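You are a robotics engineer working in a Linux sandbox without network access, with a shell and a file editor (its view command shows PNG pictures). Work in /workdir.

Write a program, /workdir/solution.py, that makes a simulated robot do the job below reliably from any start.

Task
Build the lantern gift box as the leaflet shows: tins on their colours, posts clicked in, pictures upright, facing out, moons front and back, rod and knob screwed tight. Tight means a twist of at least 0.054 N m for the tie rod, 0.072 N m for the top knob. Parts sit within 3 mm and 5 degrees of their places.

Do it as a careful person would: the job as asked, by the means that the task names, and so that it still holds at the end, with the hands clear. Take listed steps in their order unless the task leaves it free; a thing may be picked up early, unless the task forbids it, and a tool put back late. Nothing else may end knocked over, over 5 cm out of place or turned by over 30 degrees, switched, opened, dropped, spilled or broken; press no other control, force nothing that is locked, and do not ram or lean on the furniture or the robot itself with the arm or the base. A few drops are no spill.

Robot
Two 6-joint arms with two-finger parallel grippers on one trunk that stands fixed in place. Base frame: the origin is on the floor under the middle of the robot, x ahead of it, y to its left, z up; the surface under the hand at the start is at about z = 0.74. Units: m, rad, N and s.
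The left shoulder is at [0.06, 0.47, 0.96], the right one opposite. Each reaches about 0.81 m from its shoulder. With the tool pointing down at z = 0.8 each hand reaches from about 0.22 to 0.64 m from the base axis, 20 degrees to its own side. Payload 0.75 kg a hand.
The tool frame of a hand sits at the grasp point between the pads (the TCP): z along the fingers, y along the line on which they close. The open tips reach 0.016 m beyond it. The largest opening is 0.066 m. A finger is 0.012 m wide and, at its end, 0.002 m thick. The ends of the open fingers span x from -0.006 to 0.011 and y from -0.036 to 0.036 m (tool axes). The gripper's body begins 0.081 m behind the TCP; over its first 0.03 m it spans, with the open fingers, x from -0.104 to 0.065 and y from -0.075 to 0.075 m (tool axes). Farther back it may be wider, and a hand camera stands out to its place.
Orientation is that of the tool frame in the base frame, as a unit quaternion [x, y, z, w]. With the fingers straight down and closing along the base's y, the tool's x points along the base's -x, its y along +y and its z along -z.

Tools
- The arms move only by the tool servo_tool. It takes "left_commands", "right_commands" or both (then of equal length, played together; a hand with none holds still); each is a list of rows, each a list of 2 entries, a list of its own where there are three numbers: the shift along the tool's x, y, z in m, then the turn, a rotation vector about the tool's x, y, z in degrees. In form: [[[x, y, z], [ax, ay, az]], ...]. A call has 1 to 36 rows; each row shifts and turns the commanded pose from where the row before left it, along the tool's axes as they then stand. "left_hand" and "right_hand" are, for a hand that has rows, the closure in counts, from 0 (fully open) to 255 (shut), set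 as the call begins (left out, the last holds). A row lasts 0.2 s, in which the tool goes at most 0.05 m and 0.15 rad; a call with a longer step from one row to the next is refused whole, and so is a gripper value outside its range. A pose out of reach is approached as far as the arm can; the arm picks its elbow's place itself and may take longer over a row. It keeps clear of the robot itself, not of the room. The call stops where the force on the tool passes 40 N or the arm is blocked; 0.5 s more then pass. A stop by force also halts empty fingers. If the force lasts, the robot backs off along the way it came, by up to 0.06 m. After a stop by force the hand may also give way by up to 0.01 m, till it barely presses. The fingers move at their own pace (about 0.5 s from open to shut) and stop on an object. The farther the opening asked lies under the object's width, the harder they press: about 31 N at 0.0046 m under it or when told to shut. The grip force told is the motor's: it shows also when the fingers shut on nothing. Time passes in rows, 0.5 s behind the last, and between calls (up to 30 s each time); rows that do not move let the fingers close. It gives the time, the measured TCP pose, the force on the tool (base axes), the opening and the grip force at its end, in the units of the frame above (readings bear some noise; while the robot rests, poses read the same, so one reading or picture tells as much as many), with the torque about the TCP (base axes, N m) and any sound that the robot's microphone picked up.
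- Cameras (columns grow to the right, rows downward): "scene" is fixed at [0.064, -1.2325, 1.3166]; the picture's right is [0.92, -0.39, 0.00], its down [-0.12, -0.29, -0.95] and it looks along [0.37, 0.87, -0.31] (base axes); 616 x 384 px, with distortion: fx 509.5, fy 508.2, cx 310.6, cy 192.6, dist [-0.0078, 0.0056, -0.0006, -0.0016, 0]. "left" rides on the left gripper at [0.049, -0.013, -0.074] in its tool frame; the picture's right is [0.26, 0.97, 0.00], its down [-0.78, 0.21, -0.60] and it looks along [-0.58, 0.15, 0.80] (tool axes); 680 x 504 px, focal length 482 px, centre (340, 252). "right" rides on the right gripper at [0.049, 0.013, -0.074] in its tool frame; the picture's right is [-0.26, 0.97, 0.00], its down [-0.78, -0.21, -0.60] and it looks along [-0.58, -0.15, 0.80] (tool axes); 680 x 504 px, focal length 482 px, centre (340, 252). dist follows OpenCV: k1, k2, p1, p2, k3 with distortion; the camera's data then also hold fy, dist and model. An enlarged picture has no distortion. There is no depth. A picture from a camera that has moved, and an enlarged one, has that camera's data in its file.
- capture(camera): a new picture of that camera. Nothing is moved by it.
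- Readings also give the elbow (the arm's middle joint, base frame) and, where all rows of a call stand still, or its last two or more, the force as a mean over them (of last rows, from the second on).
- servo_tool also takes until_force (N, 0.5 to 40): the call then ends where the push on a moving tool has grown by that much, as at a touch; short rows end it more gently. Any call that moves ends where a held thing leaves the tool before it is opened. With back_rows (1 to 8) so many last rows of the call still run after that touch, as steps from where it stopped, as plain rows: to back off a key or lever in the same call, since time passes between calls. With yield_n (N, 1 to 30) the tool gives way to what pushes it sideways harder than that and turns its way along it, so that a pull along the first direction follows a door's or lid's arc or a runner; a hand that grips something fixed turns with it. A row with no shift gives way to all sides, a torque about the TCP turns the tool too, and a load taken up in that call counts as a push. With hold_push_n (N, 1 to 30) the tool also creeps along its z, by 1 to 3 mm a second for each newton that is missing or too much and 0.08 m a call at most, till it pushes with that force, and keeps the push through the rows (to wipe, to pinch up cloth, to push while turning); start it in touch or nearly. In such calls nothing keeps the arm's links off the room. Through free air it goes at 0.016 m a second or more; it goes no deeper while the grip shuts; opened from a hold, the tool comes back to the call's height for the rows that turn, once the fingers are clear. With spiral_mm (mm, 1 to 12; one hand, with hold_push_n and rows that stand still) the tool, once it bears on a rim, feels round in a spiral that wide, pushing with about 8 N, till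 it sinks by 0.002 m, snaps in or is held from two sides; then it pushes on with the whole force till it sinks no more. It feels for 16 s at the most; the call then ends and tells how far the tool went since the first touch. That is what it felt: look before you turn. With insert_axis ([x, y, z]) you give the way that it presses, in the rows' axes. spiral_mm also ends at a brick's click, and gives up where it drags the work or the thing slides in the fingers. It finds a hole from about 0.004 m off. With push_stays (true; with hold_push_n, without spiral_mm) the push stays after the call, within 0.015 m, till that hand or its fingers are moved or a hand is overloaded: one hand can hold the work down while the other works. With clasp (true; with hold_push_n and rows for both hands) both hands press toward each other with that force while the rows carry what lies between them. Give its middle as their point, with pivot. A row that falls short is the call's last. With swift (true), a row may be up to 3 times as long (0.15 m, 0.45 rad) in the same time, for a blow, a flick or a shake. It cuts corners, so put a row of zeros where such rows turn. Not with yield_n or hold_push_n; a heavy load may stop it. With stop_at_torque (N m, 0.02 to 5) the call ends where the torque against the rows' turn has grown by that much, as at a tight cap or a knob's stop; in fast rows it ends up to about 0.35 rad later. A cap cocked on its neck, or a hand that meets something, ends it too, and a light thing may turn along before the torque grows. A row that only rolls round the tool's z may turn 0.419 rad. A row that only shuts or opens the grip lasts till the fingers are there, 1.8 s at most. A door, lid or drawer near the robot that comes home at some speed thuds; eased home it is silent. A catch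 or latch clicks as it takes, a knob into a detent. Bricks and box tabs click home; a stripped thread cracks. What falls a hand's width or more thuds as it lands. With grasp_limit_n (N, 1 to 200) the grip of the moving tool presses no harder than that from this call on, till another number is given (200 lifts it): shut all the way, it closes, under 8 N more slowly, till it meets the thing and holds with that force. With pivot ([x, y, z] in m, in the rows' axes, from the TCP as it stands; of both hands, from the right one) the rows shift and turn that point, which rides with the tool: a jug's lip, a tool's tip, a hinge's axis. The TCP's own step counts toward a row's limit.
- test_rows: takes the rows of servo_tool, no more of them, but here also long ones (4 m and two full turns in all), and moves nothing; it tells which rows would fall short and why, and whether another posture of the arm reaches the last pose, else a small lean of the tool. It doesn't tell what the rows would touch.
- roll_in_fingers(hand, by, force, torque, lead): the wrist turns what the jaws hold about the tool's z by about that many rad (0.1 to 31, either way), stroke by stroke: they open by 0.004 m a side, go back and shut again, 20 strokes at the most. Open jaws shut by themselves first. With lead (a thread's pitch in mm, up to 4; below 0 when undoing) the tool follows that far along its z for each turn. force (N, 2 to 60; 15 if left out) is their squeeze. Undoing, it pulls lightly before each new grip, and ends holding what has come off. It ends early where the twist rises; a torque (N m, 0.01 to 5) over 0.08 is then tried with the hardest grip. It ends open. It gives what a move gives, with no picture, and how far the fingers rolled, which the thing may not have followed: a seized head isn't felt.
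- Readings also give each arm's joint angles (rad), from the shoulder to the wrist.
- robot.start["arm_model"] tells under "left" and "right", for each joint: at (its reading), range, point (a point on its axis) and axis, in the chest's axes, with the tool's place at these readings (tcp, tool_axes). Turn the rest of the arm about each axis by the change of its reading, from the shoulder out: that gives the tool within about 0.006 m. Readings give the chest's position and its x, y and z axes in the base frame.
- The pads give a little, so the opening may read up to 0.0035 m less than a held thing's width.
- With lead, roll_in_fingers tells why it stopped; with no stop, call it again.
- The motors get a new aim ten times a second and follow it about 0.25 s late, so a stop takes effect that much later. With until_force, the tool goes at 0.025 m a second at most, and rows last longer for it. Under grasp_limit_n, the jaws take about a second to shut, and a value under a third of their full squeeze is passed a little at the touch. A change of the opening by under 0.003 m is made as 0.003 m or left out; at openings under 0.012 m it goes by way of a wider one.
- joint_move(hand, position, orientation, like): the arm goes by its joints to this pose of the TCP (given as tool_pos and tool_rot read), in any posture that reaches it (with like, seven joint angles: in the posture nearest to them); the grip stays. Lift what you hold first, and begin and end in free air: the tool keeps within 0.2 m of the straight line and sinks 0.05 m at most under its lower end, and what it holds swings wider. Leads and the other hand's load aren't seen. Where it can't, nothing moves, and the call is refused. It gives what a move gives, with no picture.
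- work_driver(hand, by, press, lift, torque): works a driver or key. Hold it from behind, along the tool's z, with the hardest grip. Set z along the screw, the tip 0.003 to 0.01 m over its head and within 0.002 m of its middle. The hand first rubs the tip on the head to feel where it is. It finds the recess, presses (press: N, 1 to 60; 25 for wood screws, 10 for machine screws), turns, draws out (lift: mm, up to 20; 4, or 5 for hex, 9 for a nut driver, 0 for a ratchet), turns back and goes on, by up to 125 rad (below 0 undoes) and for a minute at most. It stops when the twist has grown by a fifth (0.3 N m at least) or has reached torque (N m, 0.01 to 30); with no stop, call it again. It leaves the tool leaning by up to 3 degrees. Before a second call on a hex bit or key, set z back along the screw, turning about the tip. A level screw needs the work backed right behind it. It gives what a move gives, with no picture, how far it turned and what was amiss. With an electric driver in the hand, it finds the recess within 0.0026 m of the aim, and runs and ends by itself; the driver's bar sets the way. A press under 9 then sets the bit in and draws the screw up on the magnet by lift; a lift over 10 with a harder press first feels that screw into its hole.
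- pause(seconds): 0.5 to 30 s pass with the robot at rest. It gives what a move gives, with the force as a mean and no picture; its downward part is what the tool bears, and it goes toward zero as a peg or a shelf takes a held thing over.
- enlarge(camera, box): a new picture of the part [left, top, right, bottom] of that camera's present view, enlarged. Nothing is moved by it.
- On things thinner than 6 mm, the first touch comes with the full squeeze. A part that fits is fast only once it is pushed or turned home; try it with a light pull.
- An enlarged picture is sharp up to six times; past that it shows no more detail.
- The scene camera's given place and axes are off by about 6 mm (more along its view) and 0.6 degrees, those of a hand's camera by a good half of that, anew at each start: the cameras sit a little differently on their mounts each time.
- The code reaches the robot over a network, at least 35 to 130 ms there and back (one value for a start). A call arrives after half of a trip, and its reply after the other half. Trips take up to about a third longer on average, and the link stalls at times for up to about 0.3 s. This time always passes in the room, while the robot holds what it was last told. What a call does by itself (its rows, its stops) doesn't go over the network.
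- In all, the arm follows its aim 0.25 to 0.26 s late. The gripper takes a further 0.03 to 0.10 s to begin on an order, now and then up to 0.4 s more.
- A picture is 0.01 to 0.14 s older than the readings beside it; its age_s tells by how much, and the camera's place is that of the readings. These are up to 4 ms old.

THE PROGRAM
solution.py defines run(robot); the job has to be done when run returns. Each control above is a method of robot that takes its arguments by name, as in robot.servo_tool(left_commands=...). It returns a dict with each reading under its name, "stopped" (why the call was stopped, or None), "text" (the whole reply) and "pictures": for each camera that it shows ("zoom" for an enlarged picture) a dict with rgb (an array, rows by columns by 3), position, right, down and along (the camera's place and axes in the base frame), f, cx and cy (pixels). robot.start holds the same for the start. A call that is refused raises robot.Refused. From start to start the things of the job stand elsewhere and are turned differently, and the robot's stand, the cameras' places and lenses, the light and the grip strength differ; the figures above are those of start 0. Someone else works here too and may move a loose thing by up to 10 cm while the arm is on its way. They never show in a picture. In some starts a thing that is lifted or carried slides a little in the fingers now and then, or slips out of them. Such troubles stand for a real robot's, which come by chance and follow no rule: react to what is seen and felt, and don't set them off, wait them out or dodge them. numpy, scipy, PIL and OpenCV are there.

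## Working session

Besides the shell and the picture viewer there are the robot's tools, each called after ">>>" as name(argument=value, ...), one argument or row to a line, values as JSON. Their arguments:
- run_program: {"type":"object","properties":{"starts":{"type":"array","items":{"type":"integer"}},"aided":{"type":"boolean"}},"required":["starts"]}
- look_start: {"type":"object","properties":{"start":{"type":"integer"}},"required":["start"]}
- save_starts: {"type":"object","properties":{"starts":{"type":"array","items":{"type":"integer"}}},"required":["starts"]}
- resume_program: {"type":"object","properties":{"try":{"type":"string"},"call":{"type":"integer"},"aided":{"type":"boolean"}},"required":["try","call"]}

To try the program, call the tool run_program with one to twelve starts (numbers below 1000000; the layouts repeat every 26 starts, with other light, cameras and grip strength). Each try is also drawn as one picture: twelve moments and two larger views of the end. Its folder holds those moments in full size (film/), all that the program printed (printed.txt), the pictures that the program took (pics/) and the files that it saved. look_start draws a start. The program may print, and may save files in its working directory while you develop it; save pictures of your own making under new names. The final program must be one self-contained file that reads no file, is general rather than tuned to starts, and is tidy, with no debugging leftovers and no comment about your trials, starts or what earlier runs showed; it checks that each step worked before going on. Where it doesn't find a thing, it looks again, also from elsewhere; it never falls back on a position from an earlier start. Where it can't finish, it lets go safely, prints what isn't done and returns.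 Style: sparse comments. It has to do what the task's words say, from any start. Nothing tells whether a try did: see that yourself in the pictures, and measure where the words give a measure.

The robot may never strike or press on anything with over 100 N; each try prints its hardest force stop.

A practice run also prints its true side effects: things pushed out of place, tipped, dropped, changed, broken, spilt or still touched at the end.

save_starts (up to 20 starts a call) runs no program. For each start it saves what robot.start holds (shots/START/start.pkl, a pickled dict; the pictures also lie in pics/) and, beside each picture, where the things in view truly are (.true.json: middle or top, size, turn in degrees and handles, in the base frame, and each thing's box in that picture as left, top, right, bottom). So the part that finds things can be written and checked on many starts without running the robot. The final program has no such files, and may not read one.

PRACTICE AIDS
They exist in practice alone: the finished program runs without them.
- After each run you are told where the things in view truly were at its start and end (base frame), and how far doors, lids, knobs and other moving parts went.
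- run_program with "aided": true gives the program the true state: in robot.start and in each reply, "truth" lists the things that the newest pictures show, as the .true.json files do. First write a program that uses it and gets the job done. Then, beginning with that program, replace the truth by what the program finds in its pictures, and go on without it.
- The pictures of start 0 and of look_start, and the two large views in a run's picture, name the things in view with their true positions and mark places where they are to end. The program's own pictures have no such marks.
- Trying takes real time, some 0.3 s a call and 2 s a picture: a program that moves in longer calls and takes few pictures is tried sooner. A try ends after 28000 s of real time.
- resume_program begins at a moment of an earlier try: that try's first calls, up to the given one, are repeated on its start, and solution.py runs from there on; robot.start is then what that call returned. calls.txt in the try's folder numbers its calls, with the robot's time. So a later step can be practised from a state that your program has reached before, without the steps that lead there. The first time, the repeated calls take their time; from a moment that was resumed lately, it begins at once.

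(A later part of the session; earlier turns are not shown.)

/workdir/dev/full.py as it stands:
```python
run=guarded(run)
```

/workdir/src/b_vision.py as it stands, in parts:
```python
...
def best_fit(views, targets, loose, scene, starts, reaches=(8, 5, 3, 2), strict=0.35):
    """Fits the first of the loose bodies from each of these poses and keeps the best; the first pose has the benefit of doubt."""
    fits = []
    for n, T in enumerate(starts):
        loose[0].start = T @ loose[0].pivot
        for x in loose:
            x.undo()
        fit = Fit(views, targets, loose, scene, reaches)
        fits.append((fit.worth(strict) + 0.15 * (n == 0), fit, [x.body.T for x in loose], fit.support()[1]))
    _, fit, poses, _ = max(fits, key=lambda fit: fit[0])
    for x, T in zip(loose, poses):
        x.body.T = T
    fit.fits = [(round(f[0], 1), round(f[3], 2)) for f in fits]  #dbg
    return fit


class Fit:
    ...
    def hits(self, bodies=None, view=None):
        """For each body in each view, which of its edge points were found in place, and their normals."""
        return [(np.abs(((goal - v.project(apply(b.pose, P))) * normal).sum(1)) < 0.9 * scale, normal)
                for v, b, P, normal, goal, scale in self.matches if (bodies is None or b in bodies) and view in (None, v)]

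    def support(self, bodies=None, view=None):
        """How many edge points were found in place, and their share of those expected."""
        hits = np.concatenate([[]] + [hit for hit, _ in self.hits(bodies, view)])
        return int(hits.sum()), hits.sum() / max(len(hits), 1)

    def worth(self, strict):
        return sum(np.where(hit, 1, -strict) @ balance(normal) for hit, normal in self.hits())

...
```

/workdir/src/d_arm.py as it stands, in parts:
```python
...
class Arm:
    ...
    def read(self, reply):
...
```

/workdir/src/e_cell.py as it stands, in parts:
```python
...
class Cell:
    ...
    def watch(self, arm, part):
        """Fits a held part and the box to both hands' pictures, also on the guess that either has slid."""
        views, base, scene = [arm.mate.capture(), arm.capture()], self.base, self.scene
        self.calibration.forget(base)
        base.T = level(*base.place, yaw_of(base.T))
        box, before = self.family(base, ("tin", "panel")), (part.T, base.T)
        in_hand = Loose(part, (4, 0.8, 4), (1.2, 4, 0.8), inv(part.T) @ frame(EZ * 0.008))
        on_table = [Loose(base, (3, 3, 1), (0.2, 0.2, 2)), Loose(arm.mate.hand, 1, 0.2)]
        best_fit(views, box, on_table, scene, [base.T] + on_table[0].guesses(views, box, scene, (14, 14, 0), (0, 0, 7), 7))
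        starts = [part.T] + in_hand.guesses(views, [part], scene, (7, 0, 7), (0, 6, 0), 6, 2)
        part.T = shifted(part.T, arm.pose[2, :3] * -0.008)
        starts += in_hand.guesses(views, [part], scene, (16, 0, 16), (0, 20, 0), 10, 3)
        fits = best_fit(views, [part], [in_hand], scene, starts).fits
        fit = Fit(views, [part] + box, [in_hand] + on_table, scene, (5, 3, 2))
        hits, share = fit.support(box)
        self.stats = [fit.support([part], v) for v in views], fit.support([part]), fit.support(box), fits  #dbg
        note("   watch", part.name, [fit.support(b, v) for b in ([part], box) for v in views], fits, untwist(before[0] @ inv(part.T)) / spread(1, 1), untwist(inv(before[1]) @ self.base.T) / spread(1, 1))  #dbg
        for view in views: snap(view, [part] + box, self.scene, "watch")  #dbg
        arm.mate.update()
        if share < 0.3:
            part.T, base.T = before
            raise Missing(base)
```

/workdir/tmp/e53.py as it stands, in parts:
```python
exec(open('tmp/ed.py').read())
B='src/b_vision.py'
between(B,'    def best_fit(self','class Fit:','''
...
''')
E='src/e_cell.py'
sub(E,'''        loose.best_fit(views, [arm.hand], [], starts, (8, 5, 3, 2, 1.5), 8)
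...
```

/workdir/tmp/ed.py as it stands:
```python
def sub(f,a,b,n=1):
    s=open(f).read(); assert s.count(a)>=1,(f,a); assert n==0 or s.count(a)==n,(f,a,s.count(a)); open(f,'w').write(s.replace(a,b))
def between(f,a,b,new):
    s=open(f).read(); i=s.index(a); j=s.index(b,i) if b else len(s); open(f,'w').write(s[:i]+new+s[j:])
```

View /workdir/tmp/m.png

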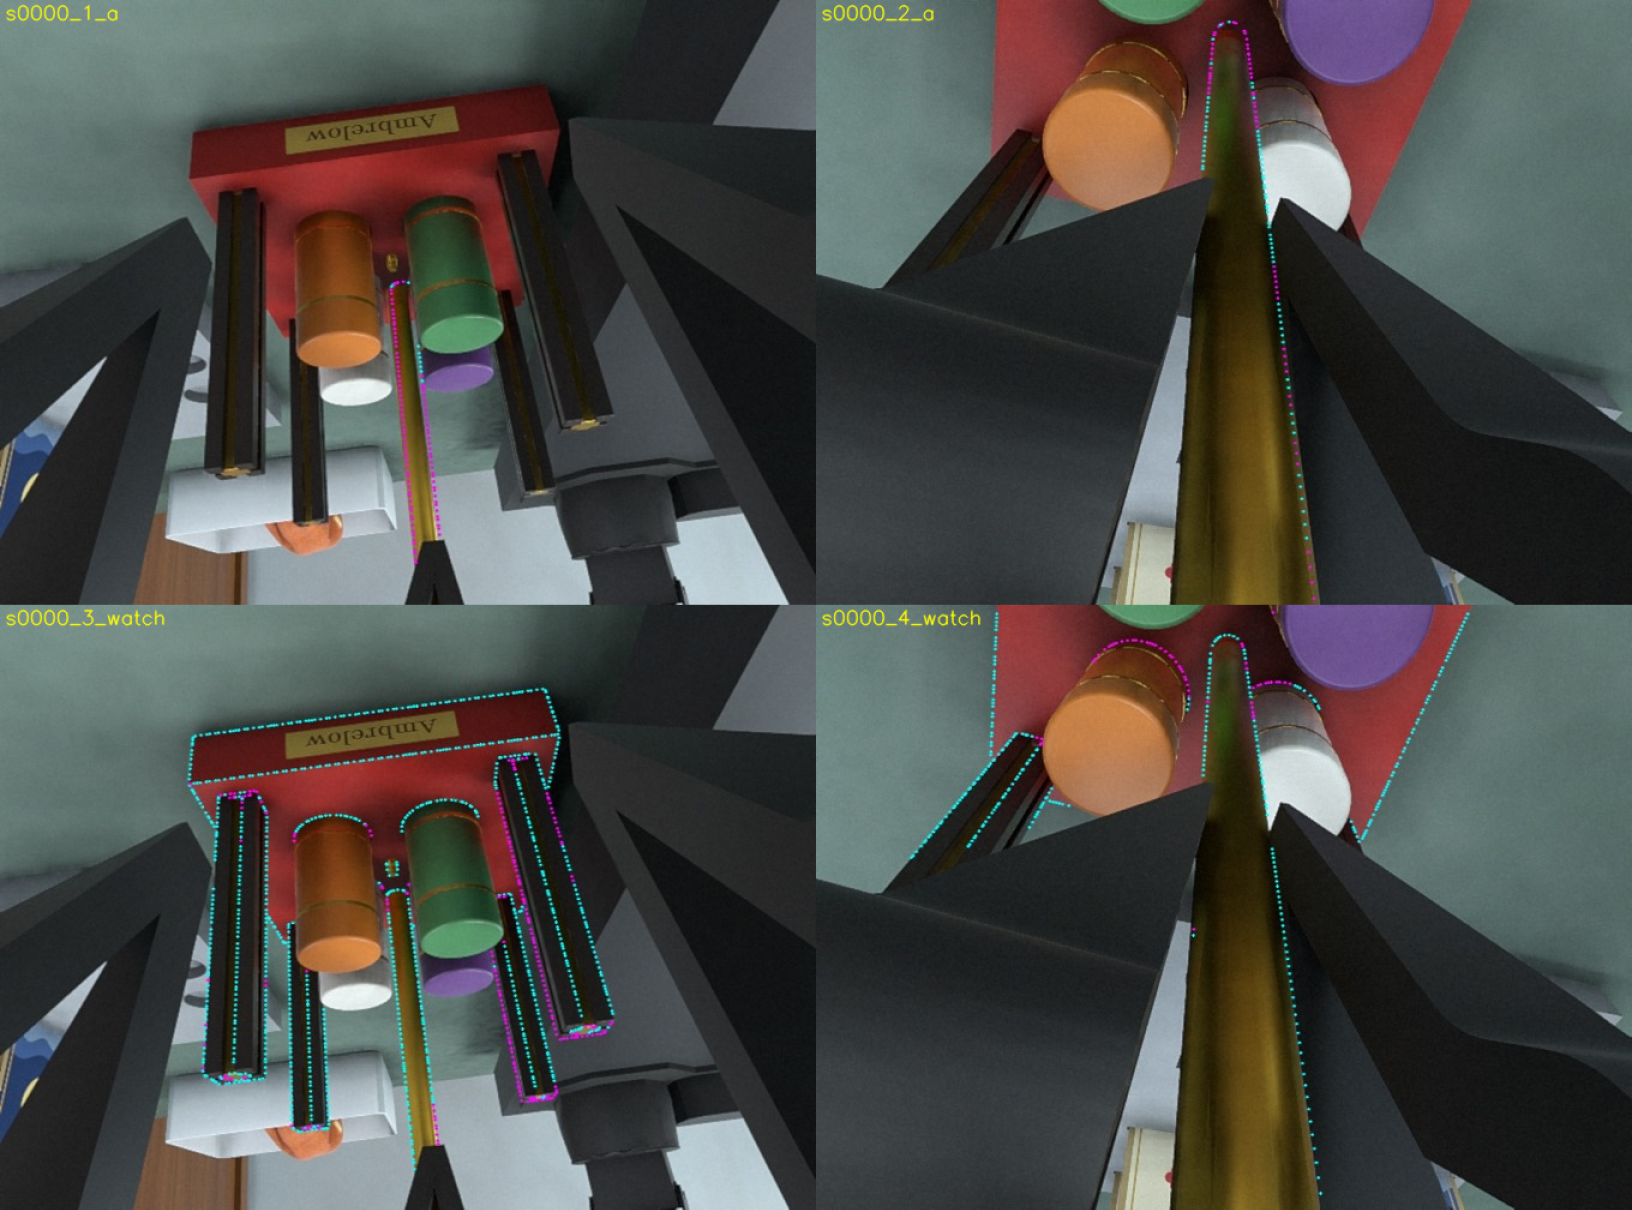

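```bash
cd /workdir && cat > /tmp/e1.py <<'EOF'
exec(open('tmp/ed.py').read())
sub('src/b_vision.py','''        fits.append((fit.worth(strict) + 0.15 * (n == 0), fit, [x.body.T for x in loose], fit.support()[1]))
    _, fit, poses, _ = max(fits, key=lambda fit: fit[0])
    for x, T in zip(loose, poses):
        x.body.T = T
    fit.fits = [(round(f[0], 1), round(f[3], 2)) for f in fits]  #dbg
''','''        fits.append((fit.worth(strict) + 0.3 * (n == 0), fit, [x.body.T for x in loose], loose[0].start))
    _, fit, poses, loose[0].start = max(fits, key=lambda fit: fit[0])
    for x, T in zip(loose, poses):
        x.body.T = T
    fit.fits = best_fit.fits = [round(float(f[0]), 1) for f in fits]  #dbg
''')
sub('src/b_vision.py','return int(hits.sum()), hits.sum() / max(len(hits), 1)','return int(hits.sum()), float(hits.sum() / max(len(hits), 1))')
sub('src/e_cell.py','fits = best_fit(views, [part], [in_hand], scene, starts).fits','best_fit(views, [part], [in_hand], scene, starts)')
sub('src/e_cell.py','fit.support(box), fits  #dbg','fit.support(box), best_fit.fits  #dbg')
sub('src/e_cell.py','[fit.support(b, v) for b in ([part], box) for v in views], fits,','[(h, round(s, 2)) for b in ([part], box) for v in views for h, s in [fit.support(b, v)]], best_fit.fits,')
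EOF
python /tmp/e1.py && python build.py dev/aided.py dev/full.py && (python tmp/w7.py 0 1 rod > tmp/o0.txt & python tmp/w7.py 1 1 rod > tmp/o1.txt; wait; cat tmp/o0.txt tmp/o1.txt)
```

```text
40 330 rod [(97, 0.92), (145, 0.92)] 0.92 box 0.8 [ 0.5  0.2  1.5 -0.1  0.8  0. ] [0.2, 0.1, 0.1] 1.6
40 336 rod [(93, 0.72), (142, 0.9)] 0.82 box 0.79 [ 0.6  0.4  1.5 -0.1  0.7 -0. ] [(9, 0.84), 0.1, (11, 0.82)] 1.7
40 350 rod [(81, 0.67), (129, 0.85)] 0.77 box 0.77 [1.  0.6 2.  1.  0.5 0. ] [0.3, 0.2, 0.2] 1.6
40 354 rod [(92, 0.74), (134, 0.88)] 0.81 box 0.8 [0.8 0.5 2.  0.7 0.5 0. ] [0.4, 0.4, 0.5] 1.5
40 360 rod [(84, 0.69), (137, 0.91)] 0.81 box 0.8 [0.8 0.6 2.7 1.1 0.4 0. ] [0.4, 0.2, 0.3] 1.5
51 325 rod [(87, 0.87), (101, 0.83)] 0.85 box 0.8 [ 0.2 -0.3  2.4 -0.2  0.9  0. ] [0.2, 0.2, (10, 0.83)] 1.5
51 331 rod [(110, 0.89), (109, 0.91)] 0.9 box 0.79 [ 0.5 -0.5  1.9 -0.3  0.7  0. ] [0.2, 0.3, 0.2] 1.3
51 345 rod [(91, 0.87), (113, 0.93)] 0.9 box 0.77 [ 0.6 -0.5  2.5 -0.4  0.6 -0. ] [0.3, 0.3, 0.3] 1.3
51 349 rod [(87, 0.87), (120, 0.98)] 0.93 box 0.78 [ 0.4 -0.4  1.8 -0.3  0.6  0. ] [0.1, 0.1, 0.1] 1.5
51 358 rod [(105, 0.86), (105, 0.86)] 0.86 box 0.76 [ 0.4 -0.4 -1.7 -0.2  0.9  0. ] [0.1, 0.2, (3, 0.87)] 1.3
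59 311 rod [(88, 0.85), (83, 0.66)] 0.74 box 0.82 [-0.   0.6  2.7  0.8  0.9 -0. ] [0.8, 0.8, 0.8] 1.4
59 317 rod [(110, 0.93), (79, 0.65)] 0.79 box 0.79 [-0.3  0.1  2.1  0.4  0.9  0. ] [1.3, 1.2, 0.3] 1.3
59 325 rod [(106, 0.88), (80, 0.66)] 0.77 box 0.78 [-0.6  0.1  2.2 -0.1  1.4  0. ] [0.2, (12, 0.78), 0.2] 1.3
63 357 rod [(95, 0.92), (132, 0.86)] 0.88 box 0.82 [-1.1  0.1  1.8  0.1  0.6  0. ] [0.5, 0.1, 0.2] 1.4
63 363 rod [(110, 0.87), (152, 0.95)] 0.91 box 0.8 [-1.4  0.   2.4 -0.1  0.6 -0. ] [0.0, 0.0, 0.0] 1.5
63 370 rod [(97, 0.82), (154, 0.98)] 0.91 box 0.78 [-1.2 -0.   2.3  0.   0.9  0. ] [(5, 0.88), (11, 0.92), 0.1] 1.4
68 289 rod [(94, 0.89), (150, 0.93)] 0.91 box 0.81 [-1.  -0.2  2.1 -0.3  1.3  0. ] [0.1, 0.4, 0.3] 1.4
68 295 rod [(104, 0.82), (151, 0.95)] 0.89 box 0.82 [-1.2 -0.1  2.3 -0.2  1.3  0. ] [0.1, 0.1, 0.1] 1.6
68 303 rod [(102, 0.87), (158, 0.96)] 0.92 box 0.81 [-1.4 -0.2  2.4 -0.4  1.4  0. ] [0.0, 0.0, 0.0] 1.8
50 290 rod [(93, 0.92), (144, 0.93)] 0.93 box 0.81 [-0.7 -0.   0.5 -0.2  1.5  0. ] [(9, 0.92), 0.1, (10, 0.92)] 1.6
50 296 rod [(111, 0.85), (140, 0.92)] 0.88 box 0.8 [-0.6  0.   0.3 -0.1  1.3  0. ] [0.1, 0.2, 0.1] 1.5
50 303 rod [(107, 0.84), (132, 0.81)] 0.83 box 0.78 [-0.6  0.1 -6.9  0.3  1.8  0. ] [0.1, 0.1, (4, 0.87)] 1.6
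56 364 rod [(99, 0.9), (143, 0.92)] 0.91 box 0.82 [-2.2  0.1  0.   0.3  1.4  0. ] [0.0, 0.1, 0.0] 1.4
56 370 rod [(100, 0.79), (138, 0.88)] 0.84 box 0.8 [-1.9  0.  -0.   0.2  1.4  0. ] [0.2, (9, 0.86), (9, 0.86)] 1.5
56 384 rod [(103, 0.9), (133, 0.9)] 0.9 box 0.79 [-1.8  0.3 -0.2  1.5  0.8  0. ] [(8, 0.89), (8, 0.9), (12, 0.91)] 1.4
56 388 rod [(103, 0.87), (139, 0.89)] 0.88 box 0.8 [-1.8  0.1 -0.2  0.8  0.8  0. ] [0.1, 0.0, 0.0] 1.4
56 400 rod [(105, 0.87), (142, 0.9)] 0.89 box 0.78 [-1.9  0.  -0.5  0.   0.6  0. ] [0.1, 0.1, (4, 0.84)] 1.5
56 404 rod [(111, 0.89), (145, 0.92)] 0.91 box 0.79 [-1.7  0.  -0.2  0.   0.5  0. ] [(3, 0.88), (3, 0.88), (10, 0.91)] 1.6
56 411 rod [(108, 0.92), (149, 0.92)] 0.92 box 0.79 [-1.9 -0.  -0.4 -0.4  0.7  0. ] [0.0, (3, 0.88), (4, 0.86)] 1.6
60 426 rod [(98, 0.93), (100, 0.83)] 0.88 box 0.78 [-1.   0.   1.2  0.   1.6  0. ] [0.8, 0.2, 0.8] 1.3
60 432 rod [(110, 0.89), (85, 0.69)] 0.79 box 0.73 [-1.1  0.6  0.6  0.4  1.5  0. ] [0.3, 0.3, 0.2] 1.4
60 446 rod [(109, 0.92), (81, 0.69)] 0.8 box 0.75 [-1.   0.5  0.5  0.4  1.7  0. ] [1.2, 1.2, 0.3] 1.2
67 373 rod [(89, 0.92), (115, 0.87)] 0.89 box 0.78 [ 0.7  0.   3.  -0.1  1.1  0. ] [0.1, 0.1, 0.2] 1.4
67 379 rod [(121, 0.95), (117, 0.88)] 0.91 box 0.72 [ 0.4  0.   2.9 -0.   1.1  0. ] [0.2, 0.1, 0.1] 1.6
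67 385 rod [(111, 0.92), (119, 0.9)] 0.91 box 0.73 [ 0.6 -0.   2.7  0.1  1.1  0. ] [0.1, 0.1, 0.1] 1.3
```

```bash
cd /workdir && for s in 40 51 50 56 63; do echo == $s; awk '/STEP 12/,/turned/' runs/049_start$s/log.txt | grep -E "push|seen|watch" | cut -c1-170; done
```

```text
== 40
[330]    watch rod [(88, 0.8301886792452831), (146, 0.9299363057324841), (790, 0.7567049808429118), (267, 0.9238754325259516)] 0 [1.68] [-0.57  0.41  1.23  0.    0.73 -0.
[336]    watch rod [(97, 0.751937984496124), (145, 0.9235668789808917), (805, 0.7703349282296651), (197, 0.8491379310344828)] 0 [1.63] [-0.06  0.02  0.1  -0.01  0.01 -0. 
[341]       push [ 0.   0.  -0.5  0.   0.   0. ] [ 0.  0. -2.] -> [ 0.57 -1.95  0.65 -0.3  -0.07 -0.25] [-2.3  3.3  5.6]
[342]       push [ 0.   2.5 -1.   0.   0.   0. ] [ 0.   0.7 -2. ] -> [ 1.78  0.08  0.65 -0.39 -0.43 -0.26] [  4.8 -10.9   2.8]
[343]       push [ 0.8 -2.5 -1.   0.   0.   0. ] [ 0.  -0.7 -2. ] -> [ 2.21 -4.38  0.26 -0.27 -0.34 -0.01] [-3.3  9.5  1.8]
[344]       push [ 1.6  2.5 -1.   0.   0.   0. ] [ 0.   0.7 -2. ] -> [ 4.09  2.86  0.24 -0.03 -0.44 -0.04] [ 2.1 -5.3 -0.6]
[345]       push [ 0.  -2.5 -1.   0.   0.   0. ] [ 0.  -0.7 -2. ] -> [ 4.08 -2.73 -0.22 -0.22 -0.35  0.22] [-3.3  9.8  2.1]
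[346]       push [-0.8  2.5 -1.   0.   0.   0. ] [ 0.   0.7 -2. ] -> [ 2.95  1.86 -0.22 -0.15 -0.41 -0.14] [  3.6 -10.1   2.5]
[347]       push [-1.6 -2.5 -1.   0.   0.   0. ] [ 0.  -0.7 -2. ] -> [ 1.61 -4.47 -0.65 -0.45 -0.24  0.17] [-3.6 10.3  3.1]
[348]       push [ 0.   0.  -2.5  0.   0.   0. ] [ 0.  0. -2.] -> [ 2.17 -3.2  -0.22 -0.48 -0.32 -0.27] [ 4.  -9.6  3.5]
[350]    watch rod [(95, 0.7661290322580645), (148, 0.9487179487179487), (748, 0.7347740667976425), (181, 0.8153153153153153)] 0 [1.62, 1.55, 1.48] [-0.01  0.16  0.03  0.
[350]    seen [ 1.45 -1.5  -0.27  0.37 -0.12 -0.25]
[354]    watch rod [(83, 0.664), (145, 0.9666666666666667), (786, 0.7736220472440944), (186, 0.8303571428571429)] 0 [1.61] [-0.05  0.    1.05 -0.16 -0.15 -0.  ] [-0.    0
[357]       push [ 0.   0.  -0.5  0.   0.   0. ] [ 0.  0. -2.] -> [-0.14 -1.01 -2.19 -0.24 -0.1   0.27] [ 1.5 -0.3  1.4]
[358]       push [ 0.   0.  -2.5  0.   0.   0. ] [ 0.  0. -2.] -> [-0.14 -1.01 -2.19 -0.24 -0.1   0.27] [-1.1  2.1  1.9]
[360]    watch rod [(83, 0.6916666666666667), (142, 0.9530201342281879), (783, 0.7661448140900196), (165, 0.7710280373831776)] 0 [1.6] [-0.01  0.08  0.03  0.45 -0.06  0.0
[360]    seen [-0.21 -0.1  -2.14  0.22 -0.08  0.31]
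== 51
[325]    watch rod [(87, 0.8613861386138614), (91, 0.7583333333333333), (798, 0.7732558139534884), (266, 0.8664495114006515)] 0 [1.6, 1.33, 1.51] [-0.49 -0.12  0.77 -0.06
[331]    watch rod [(112, 0.8888888888888888), (99, 0.825), (812, 0.7830279652844745), (199, 0.796)] 0 [1.64] [ 0.51 -0.24 -0.45 -0.13 -0.29 -0.  ] [ 0.26 -0.03  0.06  0.
[336]       push [ 0.   0.  -0.5  0.   0.   0. ] [ 0.  0. -2.] -> [-0.96  0.86 -0.79 -0.15  0.02 -0.  ] [ 1.5 -7.2  6.3]
[337]       push [ 0.   2.5 -1.   0.   0.   0. ] [ 0.   0.7 -2. ] -> [-1.19  4.66 -0.57  0.14 -0.05 -0.11] [  4.6 -10.9   0.5]
[338]       push [ 0.8 -2.5 -1.   0.   0.   0. ] [ 0.  -0.7 -2. ] -> [-2.41 -1.67 -0.79 -0.32  0.19 -0.07] [-3.3  9.9 -0.7]
[339]       push [ 1.6  2.5 -1.   0.   0.   0. ] [ 0.   0.7 -2. ] -> [ 0.44  5.73 -0.61  0.43 -0.25 -0.28] [  4.8 -10.4  -0.4]
[340]       push [ 0.  -2.5 -1.   0.   0.   0. ] [ 0.  -0.7 -2. ] -> [-2.97 -3.97 -0.11 -0.37  0.14 -0.26] [-4.1 10.6 -1.9]
[341]       push [-0.8  2.5 -1.   0.   0.   0. ] [ 0.   0.7 -2. ] -> [-0.79  4.87 -0.78  0.06 -0.09 -0.25] [  3.5 -11.2   0. ]
[342]       push [-1.6 -2.5 -1.   0.   0.   0. ] [ 0.  -0.7 -2. ] -> [-4.01 -3.63 -0.76 -0.62  0.03 -0.16] [-3.6 10.  -2.8]
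[343]       push [ 0.   0.  -2.5  0.   0.   0. ] [ 0.  0. -2.] -> [-3.01 -1.52 -0.59 -0.4  -0.1  -0.32] [  4.2 -11.7   1. ]
[345]    watch rod [(92, 0.8761904761904762), (107, 0.8629032258064516), (796, 0.77431906614786), (160, 0.7511737089201878)] 0 [1.64] [ 0.14 -0.07  0.73 -0.18 -0.19 -0.  
[345]    seen [-3.46 -1.87 -0.14 -0.6   0.13 -0.41]
[349]    watch rod [(89, 0.8811881188118812), (107, 0.8916666666666667), (787, 0.767056530214425), (187, 0.8095238095238095)] 0 [1.66] [-0.08  0.05 -0.68  0.03  0.06 -0. 
[354]       push [ 0.   0.  -0.5  0.   0.   0. ] [ 0.  0. -2.] -> [-1.03  1.1  -1.29  0.2   0.06 -0.15] [0.4 1.3 1.7]
[355]       push [ 0.   2.5 -1.   0.   0.   0. ] [ 0.   0.7 -2. ] -> [ 0.29  1.5  -3.34 -0.29 -0.28 -0.07] [  6.1 -15.5  -1.3]
[356]       push [ 0.   0.  -2.5  0.   0.   0. ] [ 0.  0. -2.] -> [ 0.12  0.32 -3.86 -0.16 -0.11 -0.05] [-3.4  9.8 -2.6]
[358]    watch rod [(108, 0.907563025210084), (93, 0.788135593220339), (793, 0.7647058823529411), (170, 0.7359307359307359)] 0 [1.61, 1.56] [-0.03  0.06 -0.06  0.08  0.12
[358]    seen [-0.02 -0.2  -3.76 -0.1  -0.22 -0.22]
== 50
[290]    watch rod [(91, 0.9191919191919192), (143, 0.9285714285714286), (801, 0.782991202346041), (330, 0.9041095890410958)] 0 [1.74, 1.72, 1.7] [-1.12  0.02  0.44 -0.18
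[296]    watch rod [(109, 0.8449612403100775), (146, 0.954248366013072), (824, 0.7969052224371374), (191, 0.7860082304526749)] 0 [1.7] [-0.07  0.01 -0.06  0.02 -0.13  0. 
[300]       push [ 0.   0.  -0.5  0.   0.   0. ] [ 0.  0. -2.] -> [ 0.1  -0.02 -2.56 -0.08  0.03  0.08] [ 1.1 -1.4  1.3]
[301]       push [ 0.   0.  -2.5  0.   0.   0. ] [ 0.  0. -2.] -> [-0.95 -0.71 -3.1  -0.12  0.1  -0.  ] [-1.1 -0.6  6. ]
[303]    watch rod [(106, 0.8907563025210085), (140, 0.9333333333333333), (789, 0.7827380952380952), (175, 0.7608695652173914)] 0 [1.69, 1.67, 1.56] [-0.1   0.07 -0.29  0
[303]    seen [ 0.04 -0.04 -3.61  0.16 -0.22 -0.04]
== 56
[364]    watch rod [(98, 0.9074074074074074), (142, 0.9102564102564102), (826, 0.8276553106212425), (235, 0.7912457912457912)] 0 [1.73, 1.7] [-1.03  0.05  0.39  0.32  1.1
[370]    watch rod [(100, 0.7936507936507936), (140, 0.8974358974358975), (797, 0.8250517598343685), (185, 0.6902985074626866)] 0 [1.65, 1.57] [ 0.02 -0.03 -0.11 -0.11  0
[375]       push [ 0.   0.  -0.5  0.   0.   0. ] [ 0.  0. -2.] -> [ 0.13 -2.07  0.24 -0.35 -0.07  0.23] [-0.9  2.9  5.7]
[376]       push [ 0.   2.5 -1.   0.   0.   0. ] [ 0.   0.7 -2. ] -> [ 0.52  2.08  0.22  0.04  0.01 -0.11] [  4.3 -11.7   3.6]
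[377]       push [ 0.8 -2.5 -1.   0.   0.   0. ] [ 0.  -0.7 -2. ] -> [ 2.25 -1.94  0.19 -0.25 -0.12  0.08] [-3.8 10.1  2.2]
[378]       push [ 1.6  2.5 -1.   0.   0.   0. ] [ 0.   0.7 -2. ] -> [ 3.34  4.54 -0.11  0.33 -0.08 -0.08] [ 2.1 -6.8  1.1]
[379]       push [ 0.  -2.5 -1.   0.   0.   0. ] [ 0.  -0.7 -2. ] -> [ 4.15 -0.57 -0.31 -0.04 -0.13  0.36] [-3.6 10.4  2.2]
[380]       push [-0.8  2.5 -1.   0.   0.   0. ] [ 0.   0.7 -2. ] -> [ 3.21  5.43 -0.47  0.4  -0.23  0.36] [ 1.6 -6.3  0.8]
[381]       push [-1.6 -2.5 -1.   0.   0.   0. ] [ 0.  -0.7 -2. ] -> [ 2.76 -2.06 -0.71 -0.06 -0.14  0.56] [-3.3 11.6  1.3]
[382]       push [ 0.   0.  -2.5  0.   0.   0. ] [ 0.  0. -2.] -> [ 3.28 -0.8  -0.53 -0.23 -0.23  0.17] [ 2.1 -7.3  2.2]
[384]    watch rod [(104, 0.9043478260869565), (134, 0.9241379310344827), (785, 0.8084449021627188), (166, 0.6974789915966386)] 1 [1.36, 1.68, 1.28] [ 0.05  0.24  0.09  1
[384]    seen [ 1.82  2.6  -0.53  1.12  0.38  0.14]
[388]    watch rod [(104, 0.8739495798319328), (143, 0.9050632911392406), (805, 0.8239508700102354), (190, 0.7196969696969697)] 0 [1.69, 1.6, 1.4] [-0.02 -0.14 -0.32 -0.7
[392]       push [ 0.   0.  -0.5  0.   0.   0. ] [ 0.  0. -2.] -> [-0.25 -2.25  0.45 -0.36  0.01  0.  ] [ 1.1 -2.7  1.3]
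[393]       push [ 0.   2.5 -1.   0.   0.   0. ] [ 0.   0.7 -2. ] -> [ 1.96  3.33 -0.96  0.3  -0.12 -0.07] [  5.4 -11.7   0.3]
[394]       push [ 0.8 -2.5 -1.   0.   0.   0. ] [ 0.  -0.7 -2. ] -> [ 0.72 -5.97  0.57 -0.57 -0.1   0.09] [-2.3  5.6 -1.8]
[395]       push [ 1.6  2.5 -1.   0.   0.   0. ] [ 0.   0.7 -2. ] -> [ 1.45  2.97 -1.04  0.17 -0.06 -0.33] [  4.6 -12.9   0.7]
[396]       push [ 0.  -2.5 -1.   0.   0.   0. ] [ 0.  -0.7 -2. ] -> [-0.87 -5.68  0.11 -0.58 -0.01 -0.17] [-2.9  8.  -1.7]
[397]       push [-0.8  2.5 -1.   0.   0.   0. ] [ 0.   0.7 -2. ] -> [ 0.97  3.4  -1.46  0.35 -0.1  -0.27] [  4.2 -12.1  -0.4]
[398]       push [ 0.   0.  -2.5  0.   0.   0. ] [ 0.  0. -2.] -> [ 0.88 -0.44 -0.97 -0.2  -0.07 -0.25] [-3.8  9.3 -1.7]
[400]    watch rod [(106, 0.8688524590163934), (143, 0.9050632911392406), (776, 0.8066528066528067), (158, 0.6810344827586207)] 0 [1.67, 1.52] [ 0.13 -0.14 -0.2  -0.78 -0
[400]    seen [-0.02 -2.23 -0.88 -0.99  0.32 -0.26]
[404]    watch rod [(112, 0.9032258064516129), (140, 0.8860759493670886), (789, 0.8125643666323378), (171, 0.6895161290322581)] 0 [1.68] [ 0.01 -0.    0.02  0.02  0.02  0
[407]       push [ 0.   0.  -0.5  0.   0.   0. ] [ 0.  0. -2.] -> [ 0.59 -1.14 -1.18 -0.1  -0.11 -0.12] [ 1.6 -1.4  5.9]
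[408]       push [ 0.   2.5 -1.   0.   0.   0. ] [ 0.   0.7 -2. ] -> [-0.35  1.04 -3.98 -0.06 -0.14 -0.27] [  5.1 -14.7  -0.2]
[409]       push [ 0.   0.  -2.5  0.   0.   0. ] [ 0.  0. -2.] -> [-0.54  0.41 -3.85  0.29  0.01  0.2 ] [-4.  10.7 -0.6]
[411]    watch rod [(106, 0.8983050847457628), (156, 0.9512195121951219), (786, 0.8161993769470405), (155, 0.6798245614035088)] 0 [1.72, 1.66] [-0.08 -0.06 -0.05 -0.4   0
[411]    seen [-0.04  0.12 -4.   -0.06 -0.09  0.12]
== 63
[357]    watch rod [(97, 0.941747572815534), (144, 0.9113924050632911), (791, 0.7949748743718593), (243, 0.8901098901098901)] 0 [1.74] [-1.16  0.11  0.67  0.07  0.76  0. 
[363]    watch rod [(107, 0.8770491803278688), (147, 0.9483870967741935), (785, 0.7937310414560161), (203, 0.8218623481781376)] 1 [1.68, 1.7] [-0.08  0.03  1.3  -0.07 -0.
[367]       push [ 0.   0.  -0.5  0.   0.   0. ] [ 0.  0. -2.] -> [-1.05  0.21 -1.96  0.07  0.15 -0.04] [ 1.  -1.4  4.5]
[368]       push [ 0.   0.  -2.5  0.   0.   0. ] [ 0.  0. -2.] -> [-0.99  0.01 -2.23  0.02  0.12 -0.04] [ 2.9 -4.5  9.2]
[370]    watch rod [(94, 0.8392857142857143), (153, 0.9622641509433962), (752, 0.7657841140529531), (180, 0.7894736842105263)] 0 [1.68] [-0.02 -0.   -0.07  0.1   0.3   0.
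[370]    seen [-0.15 -0.1  -2.27  0.13 -0.14  0.01]
```

```bash
cd /workdir && (python tmp/w7.py 0 4 tin,post,panel,roof,knob > tmp/o0.txt & python tmp/w7.py 1 4 tin,post,panel,roof,knob > tmp/o1.txt; wait; cat tmp/o0.txt tmp/o1.txt | awk '{print}' | sort -k3,3 -s | cut -c1-150)
```

```text
40 731 knob [(20, 0.43), (104, 0.83)] 0.72 box 0.81 [ 0.4  0.4  0.4  0.3 -4.  -0. ] [0.8, 0.8, 0.3] 1.4
59 732 knob [(28, 0.62), (107, 0.83)] 0.78 box 0.78 [ 0.3  0.2  1.6  0.3 -4.  -0. ] [0.6, 0.6, 0.6] 1.7
68 722 knob [(29, 0.51), (103, 0.85)] 0.74 box 0.83 [ 1.2  0.2  0.1  0.1 -2.5  0. ] [0.2, 0.2, 0.0] 1.4
56 926 knob [(29, 0.67), (94, 0.76)] 0.74 box 0.77 [ 0.9 -0.1  2.8  0.6 -1.   0. ] [0.2, 0.2, 0.4] 1.3
56 946 knob [(19, 0.51), (104, 0.81)] 0.75 box 0.8 [ 0.8 -0.2  2.8  0.5 -1.5  0. ] [0.9, 0.9, 1.0] 1.3
60 896 knob [(44, 0.75), (97, 0.85)] 0.82 box 0.76 [ 0.8 -0.2 -4.2 -0.2 -2.  -0. ] [0.1, 0.1, 0.2] 1.5
60 928 knob [(38, 0.66), (88, 0.77)] 0.73 box 0.77 [ 0.6 -0.3 -4.2 -0.1 -1.5 -0. ] [0.1, 0.5, 0.1] 1.5
60 962 knob [(43, 0.69), (85, 0.75)] 0.73 box 0.75 [ 0.4 -0.2 -4.3 -0.1 -0.8 -0. ] [0.1, 0.3, 0.1] 1.4
60 986 knob [(38, 0.6), (90, 0.77)] 0.71 box 0.81 [ 1.  -0.2 -4.   0.2 -3.7 -0. ] [0.2, 0.2, 0.1] 1.3
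60 1016 knob [(38, 0.58), (92, 0.74)] 0.68 box 0.79 [ 1.4 -0.2 -3.9  0.4 -5.6 -0. ] [0.3, 0.5, 0.2] 1.4
60 1050 knob [(36, 0.64), (97, 0.85)] 0.78 box 0.73 [ 0.3 -0.3 -4.4 -0.1 -1.  -0. ] [0.2, 0.3, 0.2] 1.4
60 1084 knob [(40, 0.75), (90, 0.77)] 0.76 box 0.76 [ 0.4 -0.2 -4.4  0.3 -2.2  0. ] [0.1, 0.1, 0.2] 1.3
67 812 knob [(16, 0.37), (96, 0.8)] 0.69 box 0.76 [-0.3  0.3 -0.5  0.3 -2.8  0. ] [0.3, 0.5, 0.1] 1.9
40 646 large roof [(282, 0.91), (197, 0.75)] 0.83 box 0.96 [-0.3  0.1  0.6 -0.2 -0.  -0.1] [0.5, 0.5, 0.2] 2.9
51 672 large roof [(210, 0.72), (195, 0.74)] 0.73 box 0.93 [ 1.5 -0.1  0.8 -0.1  0.7  0.1] [0.1, 0.0, 0.1] 2.1
63 727 large roof [(216, 0.75), (193, 0.73)] 0.74 box 0.94 [ 0.5 -0.1  0.8  0.1  0.4  0.2] [0.0, 0.0, 0.0] 1.8
50 699 large roof [(335, 0.94), (294, 1.0)] 0.97 box 0.82 [ 0.5 -0.2  0.2  0.1  0.1  0.1] [0.0, 0.0, 0.1] 2.1
56 817 large roof [(206, 0.65), (262, 0.99)] 0.81 box 0.89 [-0.1 -0.2  1.5  0.3  0.1 -0. ] [0.1, 0.1, 0.0] 1.7
60 789 large roof [(299, 0.8), (288, 0.96)] 0.87 box 0.75 [ 0.2 -0.3  1.7  0.  -0.   0.3] [0.1, 0.0, 0.1] 2.1
40 488 panel [(149, 0.99), (79, 0.98)] 0.98 box 0.69 [ 2.1  0.4  1.  -0.   0.4 -0.6] [0.2, 0.1, 0.1] 1.4
40 539 panel [(98, 0.31), (97, 0.85)] 0.46 box 0.76 [-2.6  0.4  1.2 -0.9 -0.5  0.1] [(5, 0.47), 0.3, 0.1] 2.4
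40 597 panel [(181, 0.93), (77, 0.99)] 0.95 box 0.65 [ 0.6  0.3  0.6 -0.2  0.6  0.1] [0.1, 0.1, 0.1] 1.7
51 478 panel [(480, 0.83), (159, 0.94)] 0.86 box 0.84 [-2.9  0.  -1.1  0.1  1.3  0. ] [0.1, 0.0, 0.0] 1.8
51 527 panel [(26, 1.0), (88, 0.56)] 0.63 box 0.8 [ 2.1  0.   1.6 -0.1  0.3 -0.2] [0.6, (7, 0.55), 0.5] 1.3
51 620 panel [(742, 0.98), (187, 0.96)] 0.97 box 0.64 [ 0.9  0.1  1.1 -0.1  0.4  0.3] [0.0, 0.0, 0.1] 1.7
59 491 panel [(187, 0.97), (129, 0.77)] 0.88 box 0.78 [ 2.3 -0.   0.9 -0.  -0.  -0.4] [0.1, 0.1, 0.1] 1.6
59 559 panel [(158, 0.91), (107, 0.75)] 0.84 box 0.76 [ 1.  -0.   1.2 -0.2  0.3  0. ] [0.0, 0.0, 0.0] 1.6
59 610 panel [(111, 0.49), (110, 0.96)] 0.65 box 0.85 [ 1.3 -0.   1.2 -0.1  0.1  0.2] [0.1, 0.1, 0.1] 1.4
63 511 panel [(484, 0.86), (180, 0.99)] 0.9 box 0.82 [-1.4  0.   3.6  0.4 -4.6  0.2] [0.1, 0.0, 0.0] 1.8
63 578 panel [(161, 0.95), (88, 0.51)] 0.73 box 0.77 [-0.7 -0.   1.1  0.   3.8 -0.5] [0.0, 0.1, 0.1] 1.8
63 632 panel [(158, 0.9), (80, 0.5)] 0.71 box 0.76 [-2.1  0.   1.5 -0.   4.2  0. ] [0.2, 0.1, 0.1] 1.7
63 678 panel [(684, 0.98), (198, 0.94)] 0.97 box 0.69 [-1.1  0.1  1.  -0.   0.3  0.2] [0.1, 0.0, 0.1] 2.0
68 474 panel [(174, 0.95), (79, 0.54)] 0.77 box 0.74 [ 1.6 -0.3  0.3 -0.1  0.1 -0.3] [0.0, 0.0, 0.0] 1.3
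68 546 panel [(159, 0.91), (74, 0.5)] 0.72 box 0.74 [ 1.  -0.2  1.   0.   0.1 -0. ] [0.0, 0.0, 0.0] 1.4
68 596 panel [(173, 0.7), (48, 0.62)] 0.68 box 0.8 [ 4.2 -0.3 -2.1 -0.4  0.5  0.2] [(5, 0.56), 0.2, 0.2] 1.5
50 464 panel [(682, 0.89), (83, 0.52)] 0.83 box 0.67 [ 0.3 -0.1 -0.1  0.   0.  -0.1] [0.0, 0.0, 0.0] 2.5
50 494 panel [(621, 0.9), (93, 0.61)] 0.84 box 0.67 [-0.6 -0.1  0.8 -0.   6.3 -0.1] [0.1, 0.1, 0.1] 2.0
50 529 panel [(540, 0.81), (71, 0.43)] 0.73 box 0.66 [-1.4 -0.1  0.4 -0.   0.6 -0. ] [0.1, 0.0, 0.1] 2.0
50 631 panel [(24, 0.77), (84, 0.51)] 0.55 box 0.73 [ 1.1 -0.2  0.5 -0.2  0.1  0. ] [(9, 0.54), (6, 0.47), (9, 0.54)] 1.2
56 538 panel [(439, 0.85), (178, 0.97)] 0.88 box 0.82 [-0.2 -0.  -0.5 -0.3 -1.9  0.6] [0.1, 0.1, 0.1] 1.6
56 587 panel [(635, 0.88), (72, 0.47)] 0.81 box 0.66 [ 1.7 -0.2 -2.1  0.1  1.2  0.1] [0.0, 0.0, 0.0] 2.4
56 612 panel [(627, 0.88), (86, 0.54)] 0.82 box 0.67 [ 0.2 -0.1 -1.6  0.1  7.9 -0.1] [0.0, 0.0, 0.0] 1.9
56 650 panel [(591, 0.83), (75, 0.44)] 0.76 box 0.66 [-1.2 -0.1  0.   0.1  3.8  0. ] [0.0, 0.0, 0.0] 2.8
56 678 panel [(110, 0.41), (50, 0.36)] 0.39 box 0.73 [-2.  -0.1  0.5 -0.1  7.7  0.1] [(4, 0.46), (4, 0.45), (4, 0.45)] 1.6
56 768 panel [(673, 0.97), (194, 0.95)] 0.97 box 0.72 [-1.4  0.   1.2 -0.1 -0.4  0.1] [0.1, 0.1, 0.1] 2.0
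60 557 panel [(168, 0.92), (102, 0.76)] 0.85 box 0.76 [ 6.3 -0.3 -2.3 -0.1 -3.4 -0.2] [0.1, 0.1, 0.2] 1.6
60 612 panel [(490, 0.83), (140, 0.99)] 0.86 box 0.77 [-0.1  0.  -5.  -0.4 -0.5  0.3] [0.1, 0.1, 0.1] 1.7
60 681 panel [(214, 0.85), (83, 0.99)] 0.89 box 0.69 [ 3.7 -0.  -1.8 -0.2  0.6 -0.1] [0.0, 0.0, 0.0] 1.6
67 519 panel [(147, 0.9), (73, 0.48)] 0.7 box 0.72 [-1.   0.3  0.7 -0.1  5.6 -0.9] [0.2, 0.2, 0.2] 1.6
67 584 panel [(569, 0.87), (119, 0.68)] 0.83 box 0.77 [ 3.3  0.   1.  -0.1 -0.4 -0.1] [0.2, 0.2, 0.2] 1.9
67 629 panel [(189, 0.95), (192, 0.98)] 0.97 box 0.65 [ 3.4  0.7  0.3  0.   0.5 -0.2] [0.1, 0.1, 0.1] 1.5
67 683 panel [(20, 0.8), (70, 0.5)] 0.55 box 0.7 [-4.8  0.1  0.1  0.1  1.  -0.1] [(20, 0.58), 0.3, 0.2] 1.1
40 279 post [(118, 0.87), (235, 0.82)] 0.83 box 0.85 [ 0.3  0.1  1.6 -1.3  1.  -0.1] [0.2, 0.1, 0.1] 1.6
51 269 post [(127, 0.62), (227, 0.85)] 0.75 box 0.75 [ 0.3 -0.5 -1.5 -0.9  0.5 -0.2] [0.1, 0.0, 0.1] 2.1
59 273 post [(119, 0.65), (224, 0.81)] 0.75 box 0.8 [ 1.6 -0.2 -1.1  0.3  0.1  0.1] [0.1, 0.3, 0.4] 1.8
63 320 post [(130, 0.81), (235, 0.84)] 0.83 box 0.66 [ 0.3 -0.2 -0.3 -0.1 -0.7 -0.2] [0.1, 0.2, 0.1] 1.6
68 255 post [(124, 0.66), (194, 0.81)] 0.74 box 0.81 [-1.  -0.3 -9.1 -0.2 -1.7 -0.4] [0.3, 0.4, 0.2] 1.5
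50 240 post [(95, 0.57), (210, 0.81)] 0.71 box 0.8 [ 0.4 -0.1  0.7 -0.6  0.8 -0.6] [0.1, 0.4, (2, 0.76)] 1.6
56 254 post [(125, 0.71), (230, 0.81)] 0.77 box 0.81 [-0.4 -0.2 -2.2 -0.3 -0.6 -0.5] [0.1, 0.2, 0.2] 2.5
56 302 post [(135, 0.75), (184, 0.79)] 0.77 box 0.84 [-2.6  0.1 -0.8  1.  11.7 -0.1] [0.6, 0.3, 0.2] 1.8
60 253 post [(90, 0.54), (131, 0.68)] 0.61 box 0.97 [-2.4  0.5  2.9 -0.5  2.7  0.5] [1.0, 0.7, (6, 0.64)] 1.5
60 324 post [(128, 0.74), (125, 0.63)] 0.68 box 0.96 [ 1.3 -0.1  0.6  0.5 -0.3 -0.4] [(5, 0.64), (3, 0.67), (5, 0.66)] 1.7
60 394 post [(77, 0.48), (182, 0.72)] 0.63 box 0.82 [ 0.   0.1  2.   1.3  4.7 -0.2] [0.2, 0.2, 0.4] 1.5
67 247 post [(117, 0.86), (214, 0.79)] 0.81 box 0.81 [-0.5  0.1  2.5 -0.2 -1.2  0.4] [0.1, 0.3, 0.5] 1.5
67 327 post [(114, 0.75), (214, 0.8)] 0.78 box 0.8 [-0.7  0.2 -0.4  0.2  0.2 -0. ] [0.2, 0.2, 0.3] 1.4
40 682 small roof [(118, 0.67), (216, 0.76)] 0.73 box 0.88 [ 0.6 -0.   0.8 -0.2  0.2 -0.1] [0.1, 0.0, 0.1] 2.0
51 707 small roof [(200, 0.9), (174, 0.64)] 0.76 box 0.65 [-2.4  0.1 -5.5  0.1  0.2 -0.3] [0.0, 0.1, 0.0] 1.9
59 671 small roof [(129, 0.67), (263, 0.85)] 0.78 box 0.78 [-0.4 -0.2  1.5 -0.1  0.2  0.2] [1.3, 1.3, 1.3] 1.9
63 763 small roof [(199, 0.92), (182, 0.63)] 0.75 box 0.77 [-1.2 -0.1 -1.3 -0.2  0.1 -0. ] [0.0, 0.0, 0.0] 2.5
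68 653 small roof [(128, 0.67), (241, 0.84)] 0.77 box 0.68 [-0.1  0.1 -0.9 -0.1 -0.2 -0.2] [0.0, 0.0, 0.0] 1.7
50 740 small roof [(171, 0.79), (250, 0.86)] 0.83 box 0.7 [-1.3 -0.2  1.7 -0.4 -0.3  0.1] [0.0, 0.0, 0.0] 2.0
56 857 small roof [(175, 0.8), (186, 0.64)] 0.71 box 0.67 [-0.6 -0.2  0.3  0.2 -0.  -0.3] [0.0, 0.0, 0.0] 1.9
60 832 small roof [(100, 0.56), (245, 0.82)] 0.73 box 0.72 [ 0.4 -0.1 -1.7  0.4  0.1  0.2] [0.0, 0.0, 0.0] 2.3
67 742 small roof [(155, 0.67), (267, 0.9)] 0.8 box 0.71 [-1.4 -0.2  0.3 -0.2 -0.2  0. ] [0.0, 0.0, 0.1] 1.8
40 131 tin [(75, 0.56), (228, 0.82)] 0.74 box 0.92 [ 0.3  0.1 -0.4 -0.3  3.4  0. ] [0.1, 0.3, 0.3] 1.4
40 190 tin [(88, 0.72), (245, 0.84)] 0.8 box 0.97 [-2.5  0.5 -3.5  0.6  1.2  0. ] [0.1, 1.2, 0.9] 1.2
51 135 tin [(78, 0.67), (305, 0.85)] 0.81 box 0.95 [-0.1 -0.3  0.7  0.1  0.8 -0. ] [0.0, 0.0, 0.0] 1.4
51 185 tin [(105, 0.91), (302, 0.92)] 0.91 box 0.98 [ 0.5 -0.3 -0.1 -0.5 -0.3  0. ] [0.0, 0.0, 0.0] 1.6
59 116 tin [(92, 0.8), (302, 0.87)] 0.85 box 0.96 [ 0.7 -0.4  0.7 -0.5 -0.3  0.1] [0.0, 0.0, 0.0] 1.6
59 170 tin [(77, 0.92), (249, 0.78)] 0.81 box 0.98 [ 0.9 -0.1  2.  -0.1  0.8  0. ] [0.1, 0.6, 0.2] 1.6
63 163 tin [(85, 0.64), (253, 0.86)] 0.79 box 0.97 [-0.6 -0.2 -0.4 -0.4  0.2 -0. ] [0.1, 0.5, 0.1] 1.3
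63 218 tin [(102, 0.88), (295, 0.93)] 0.92 box 0.96 [-0.2 -0.2  1.4 -0.2  0.   0. ] [0.0, 0.0, 0.0] 1.5
68 111 tin [(103, 0.77), (267, 0.91)] 0.86 box 0.96 [ 0.1 -0.3  1.   0.2 -0.  -0. ] [0.1, 0.0, 0.1] 1.5
68 162 tin [(95, 0.87), (278, 0.86)] 0.86 box 0.98 [ 0.1 -0.4  2.2 -0.2 -0.3  0. ] [1.0, 0.0, 0.0] 1.6
50 106 tin [(97, 0.68), (266, 0.88)] 0.82 box 0.96 [-1.3 -0.2  0.7  0.2 -0.3 -0. ] [0.0, 0.0, 0.1] 1.8
50 158 tin [(107, 0.91), (291, 0.9)] 0.9 box 0.94 [-0.5 -0.1  0.8  0.1 -0.4 -0. ] [0.0, 0.0, 0.0] 1.8
56 100 tin [(79, 0.75), (268, 0.91)] 0.87 box 0.98 [ 1.2 -0.1  0.6  0.  -1.3 -0. ] [0.0, 0.0, 0.0] 1.3
56 154 tin [(108, 0.89), (290, 0.9)] 0.89 box 0.96 [-0.8 -0.3 -0.  -0.2 -0.4  0. ] [0.0, 0.0, 0.0] 1.6
60 134 tin [(41, 0.45), (276, 0.85)] 0.76 box 0.92 [ 1.9 -0.2  0.3 -0.3 -2.1  0. ] [0.0, 0.0, 0.0] 1.3
60 194 tin [(136, 0.92), (297, 0.92)] 0.92 box 0.97 [ 0.2 -0.3  2.7 -0.2  0.3  0. ] [0.0, 0.0, 0.0] 1.3
67 107 tin [(64, 0.65), (243, 0.73)] 0.71 box 0.9 [ 0.7  0.1  0.4 -0.3  1.3  0. ] [1.3, 0.1, 0.1] 1.2
67 165 tin [(72, 0.84), (257, 0.86)] 0.86 box 0.85 [ 0.9  0.1  1.1 -0.6 -1.1  0. ] [0.1, 0.7, 0.1] 1.2
```

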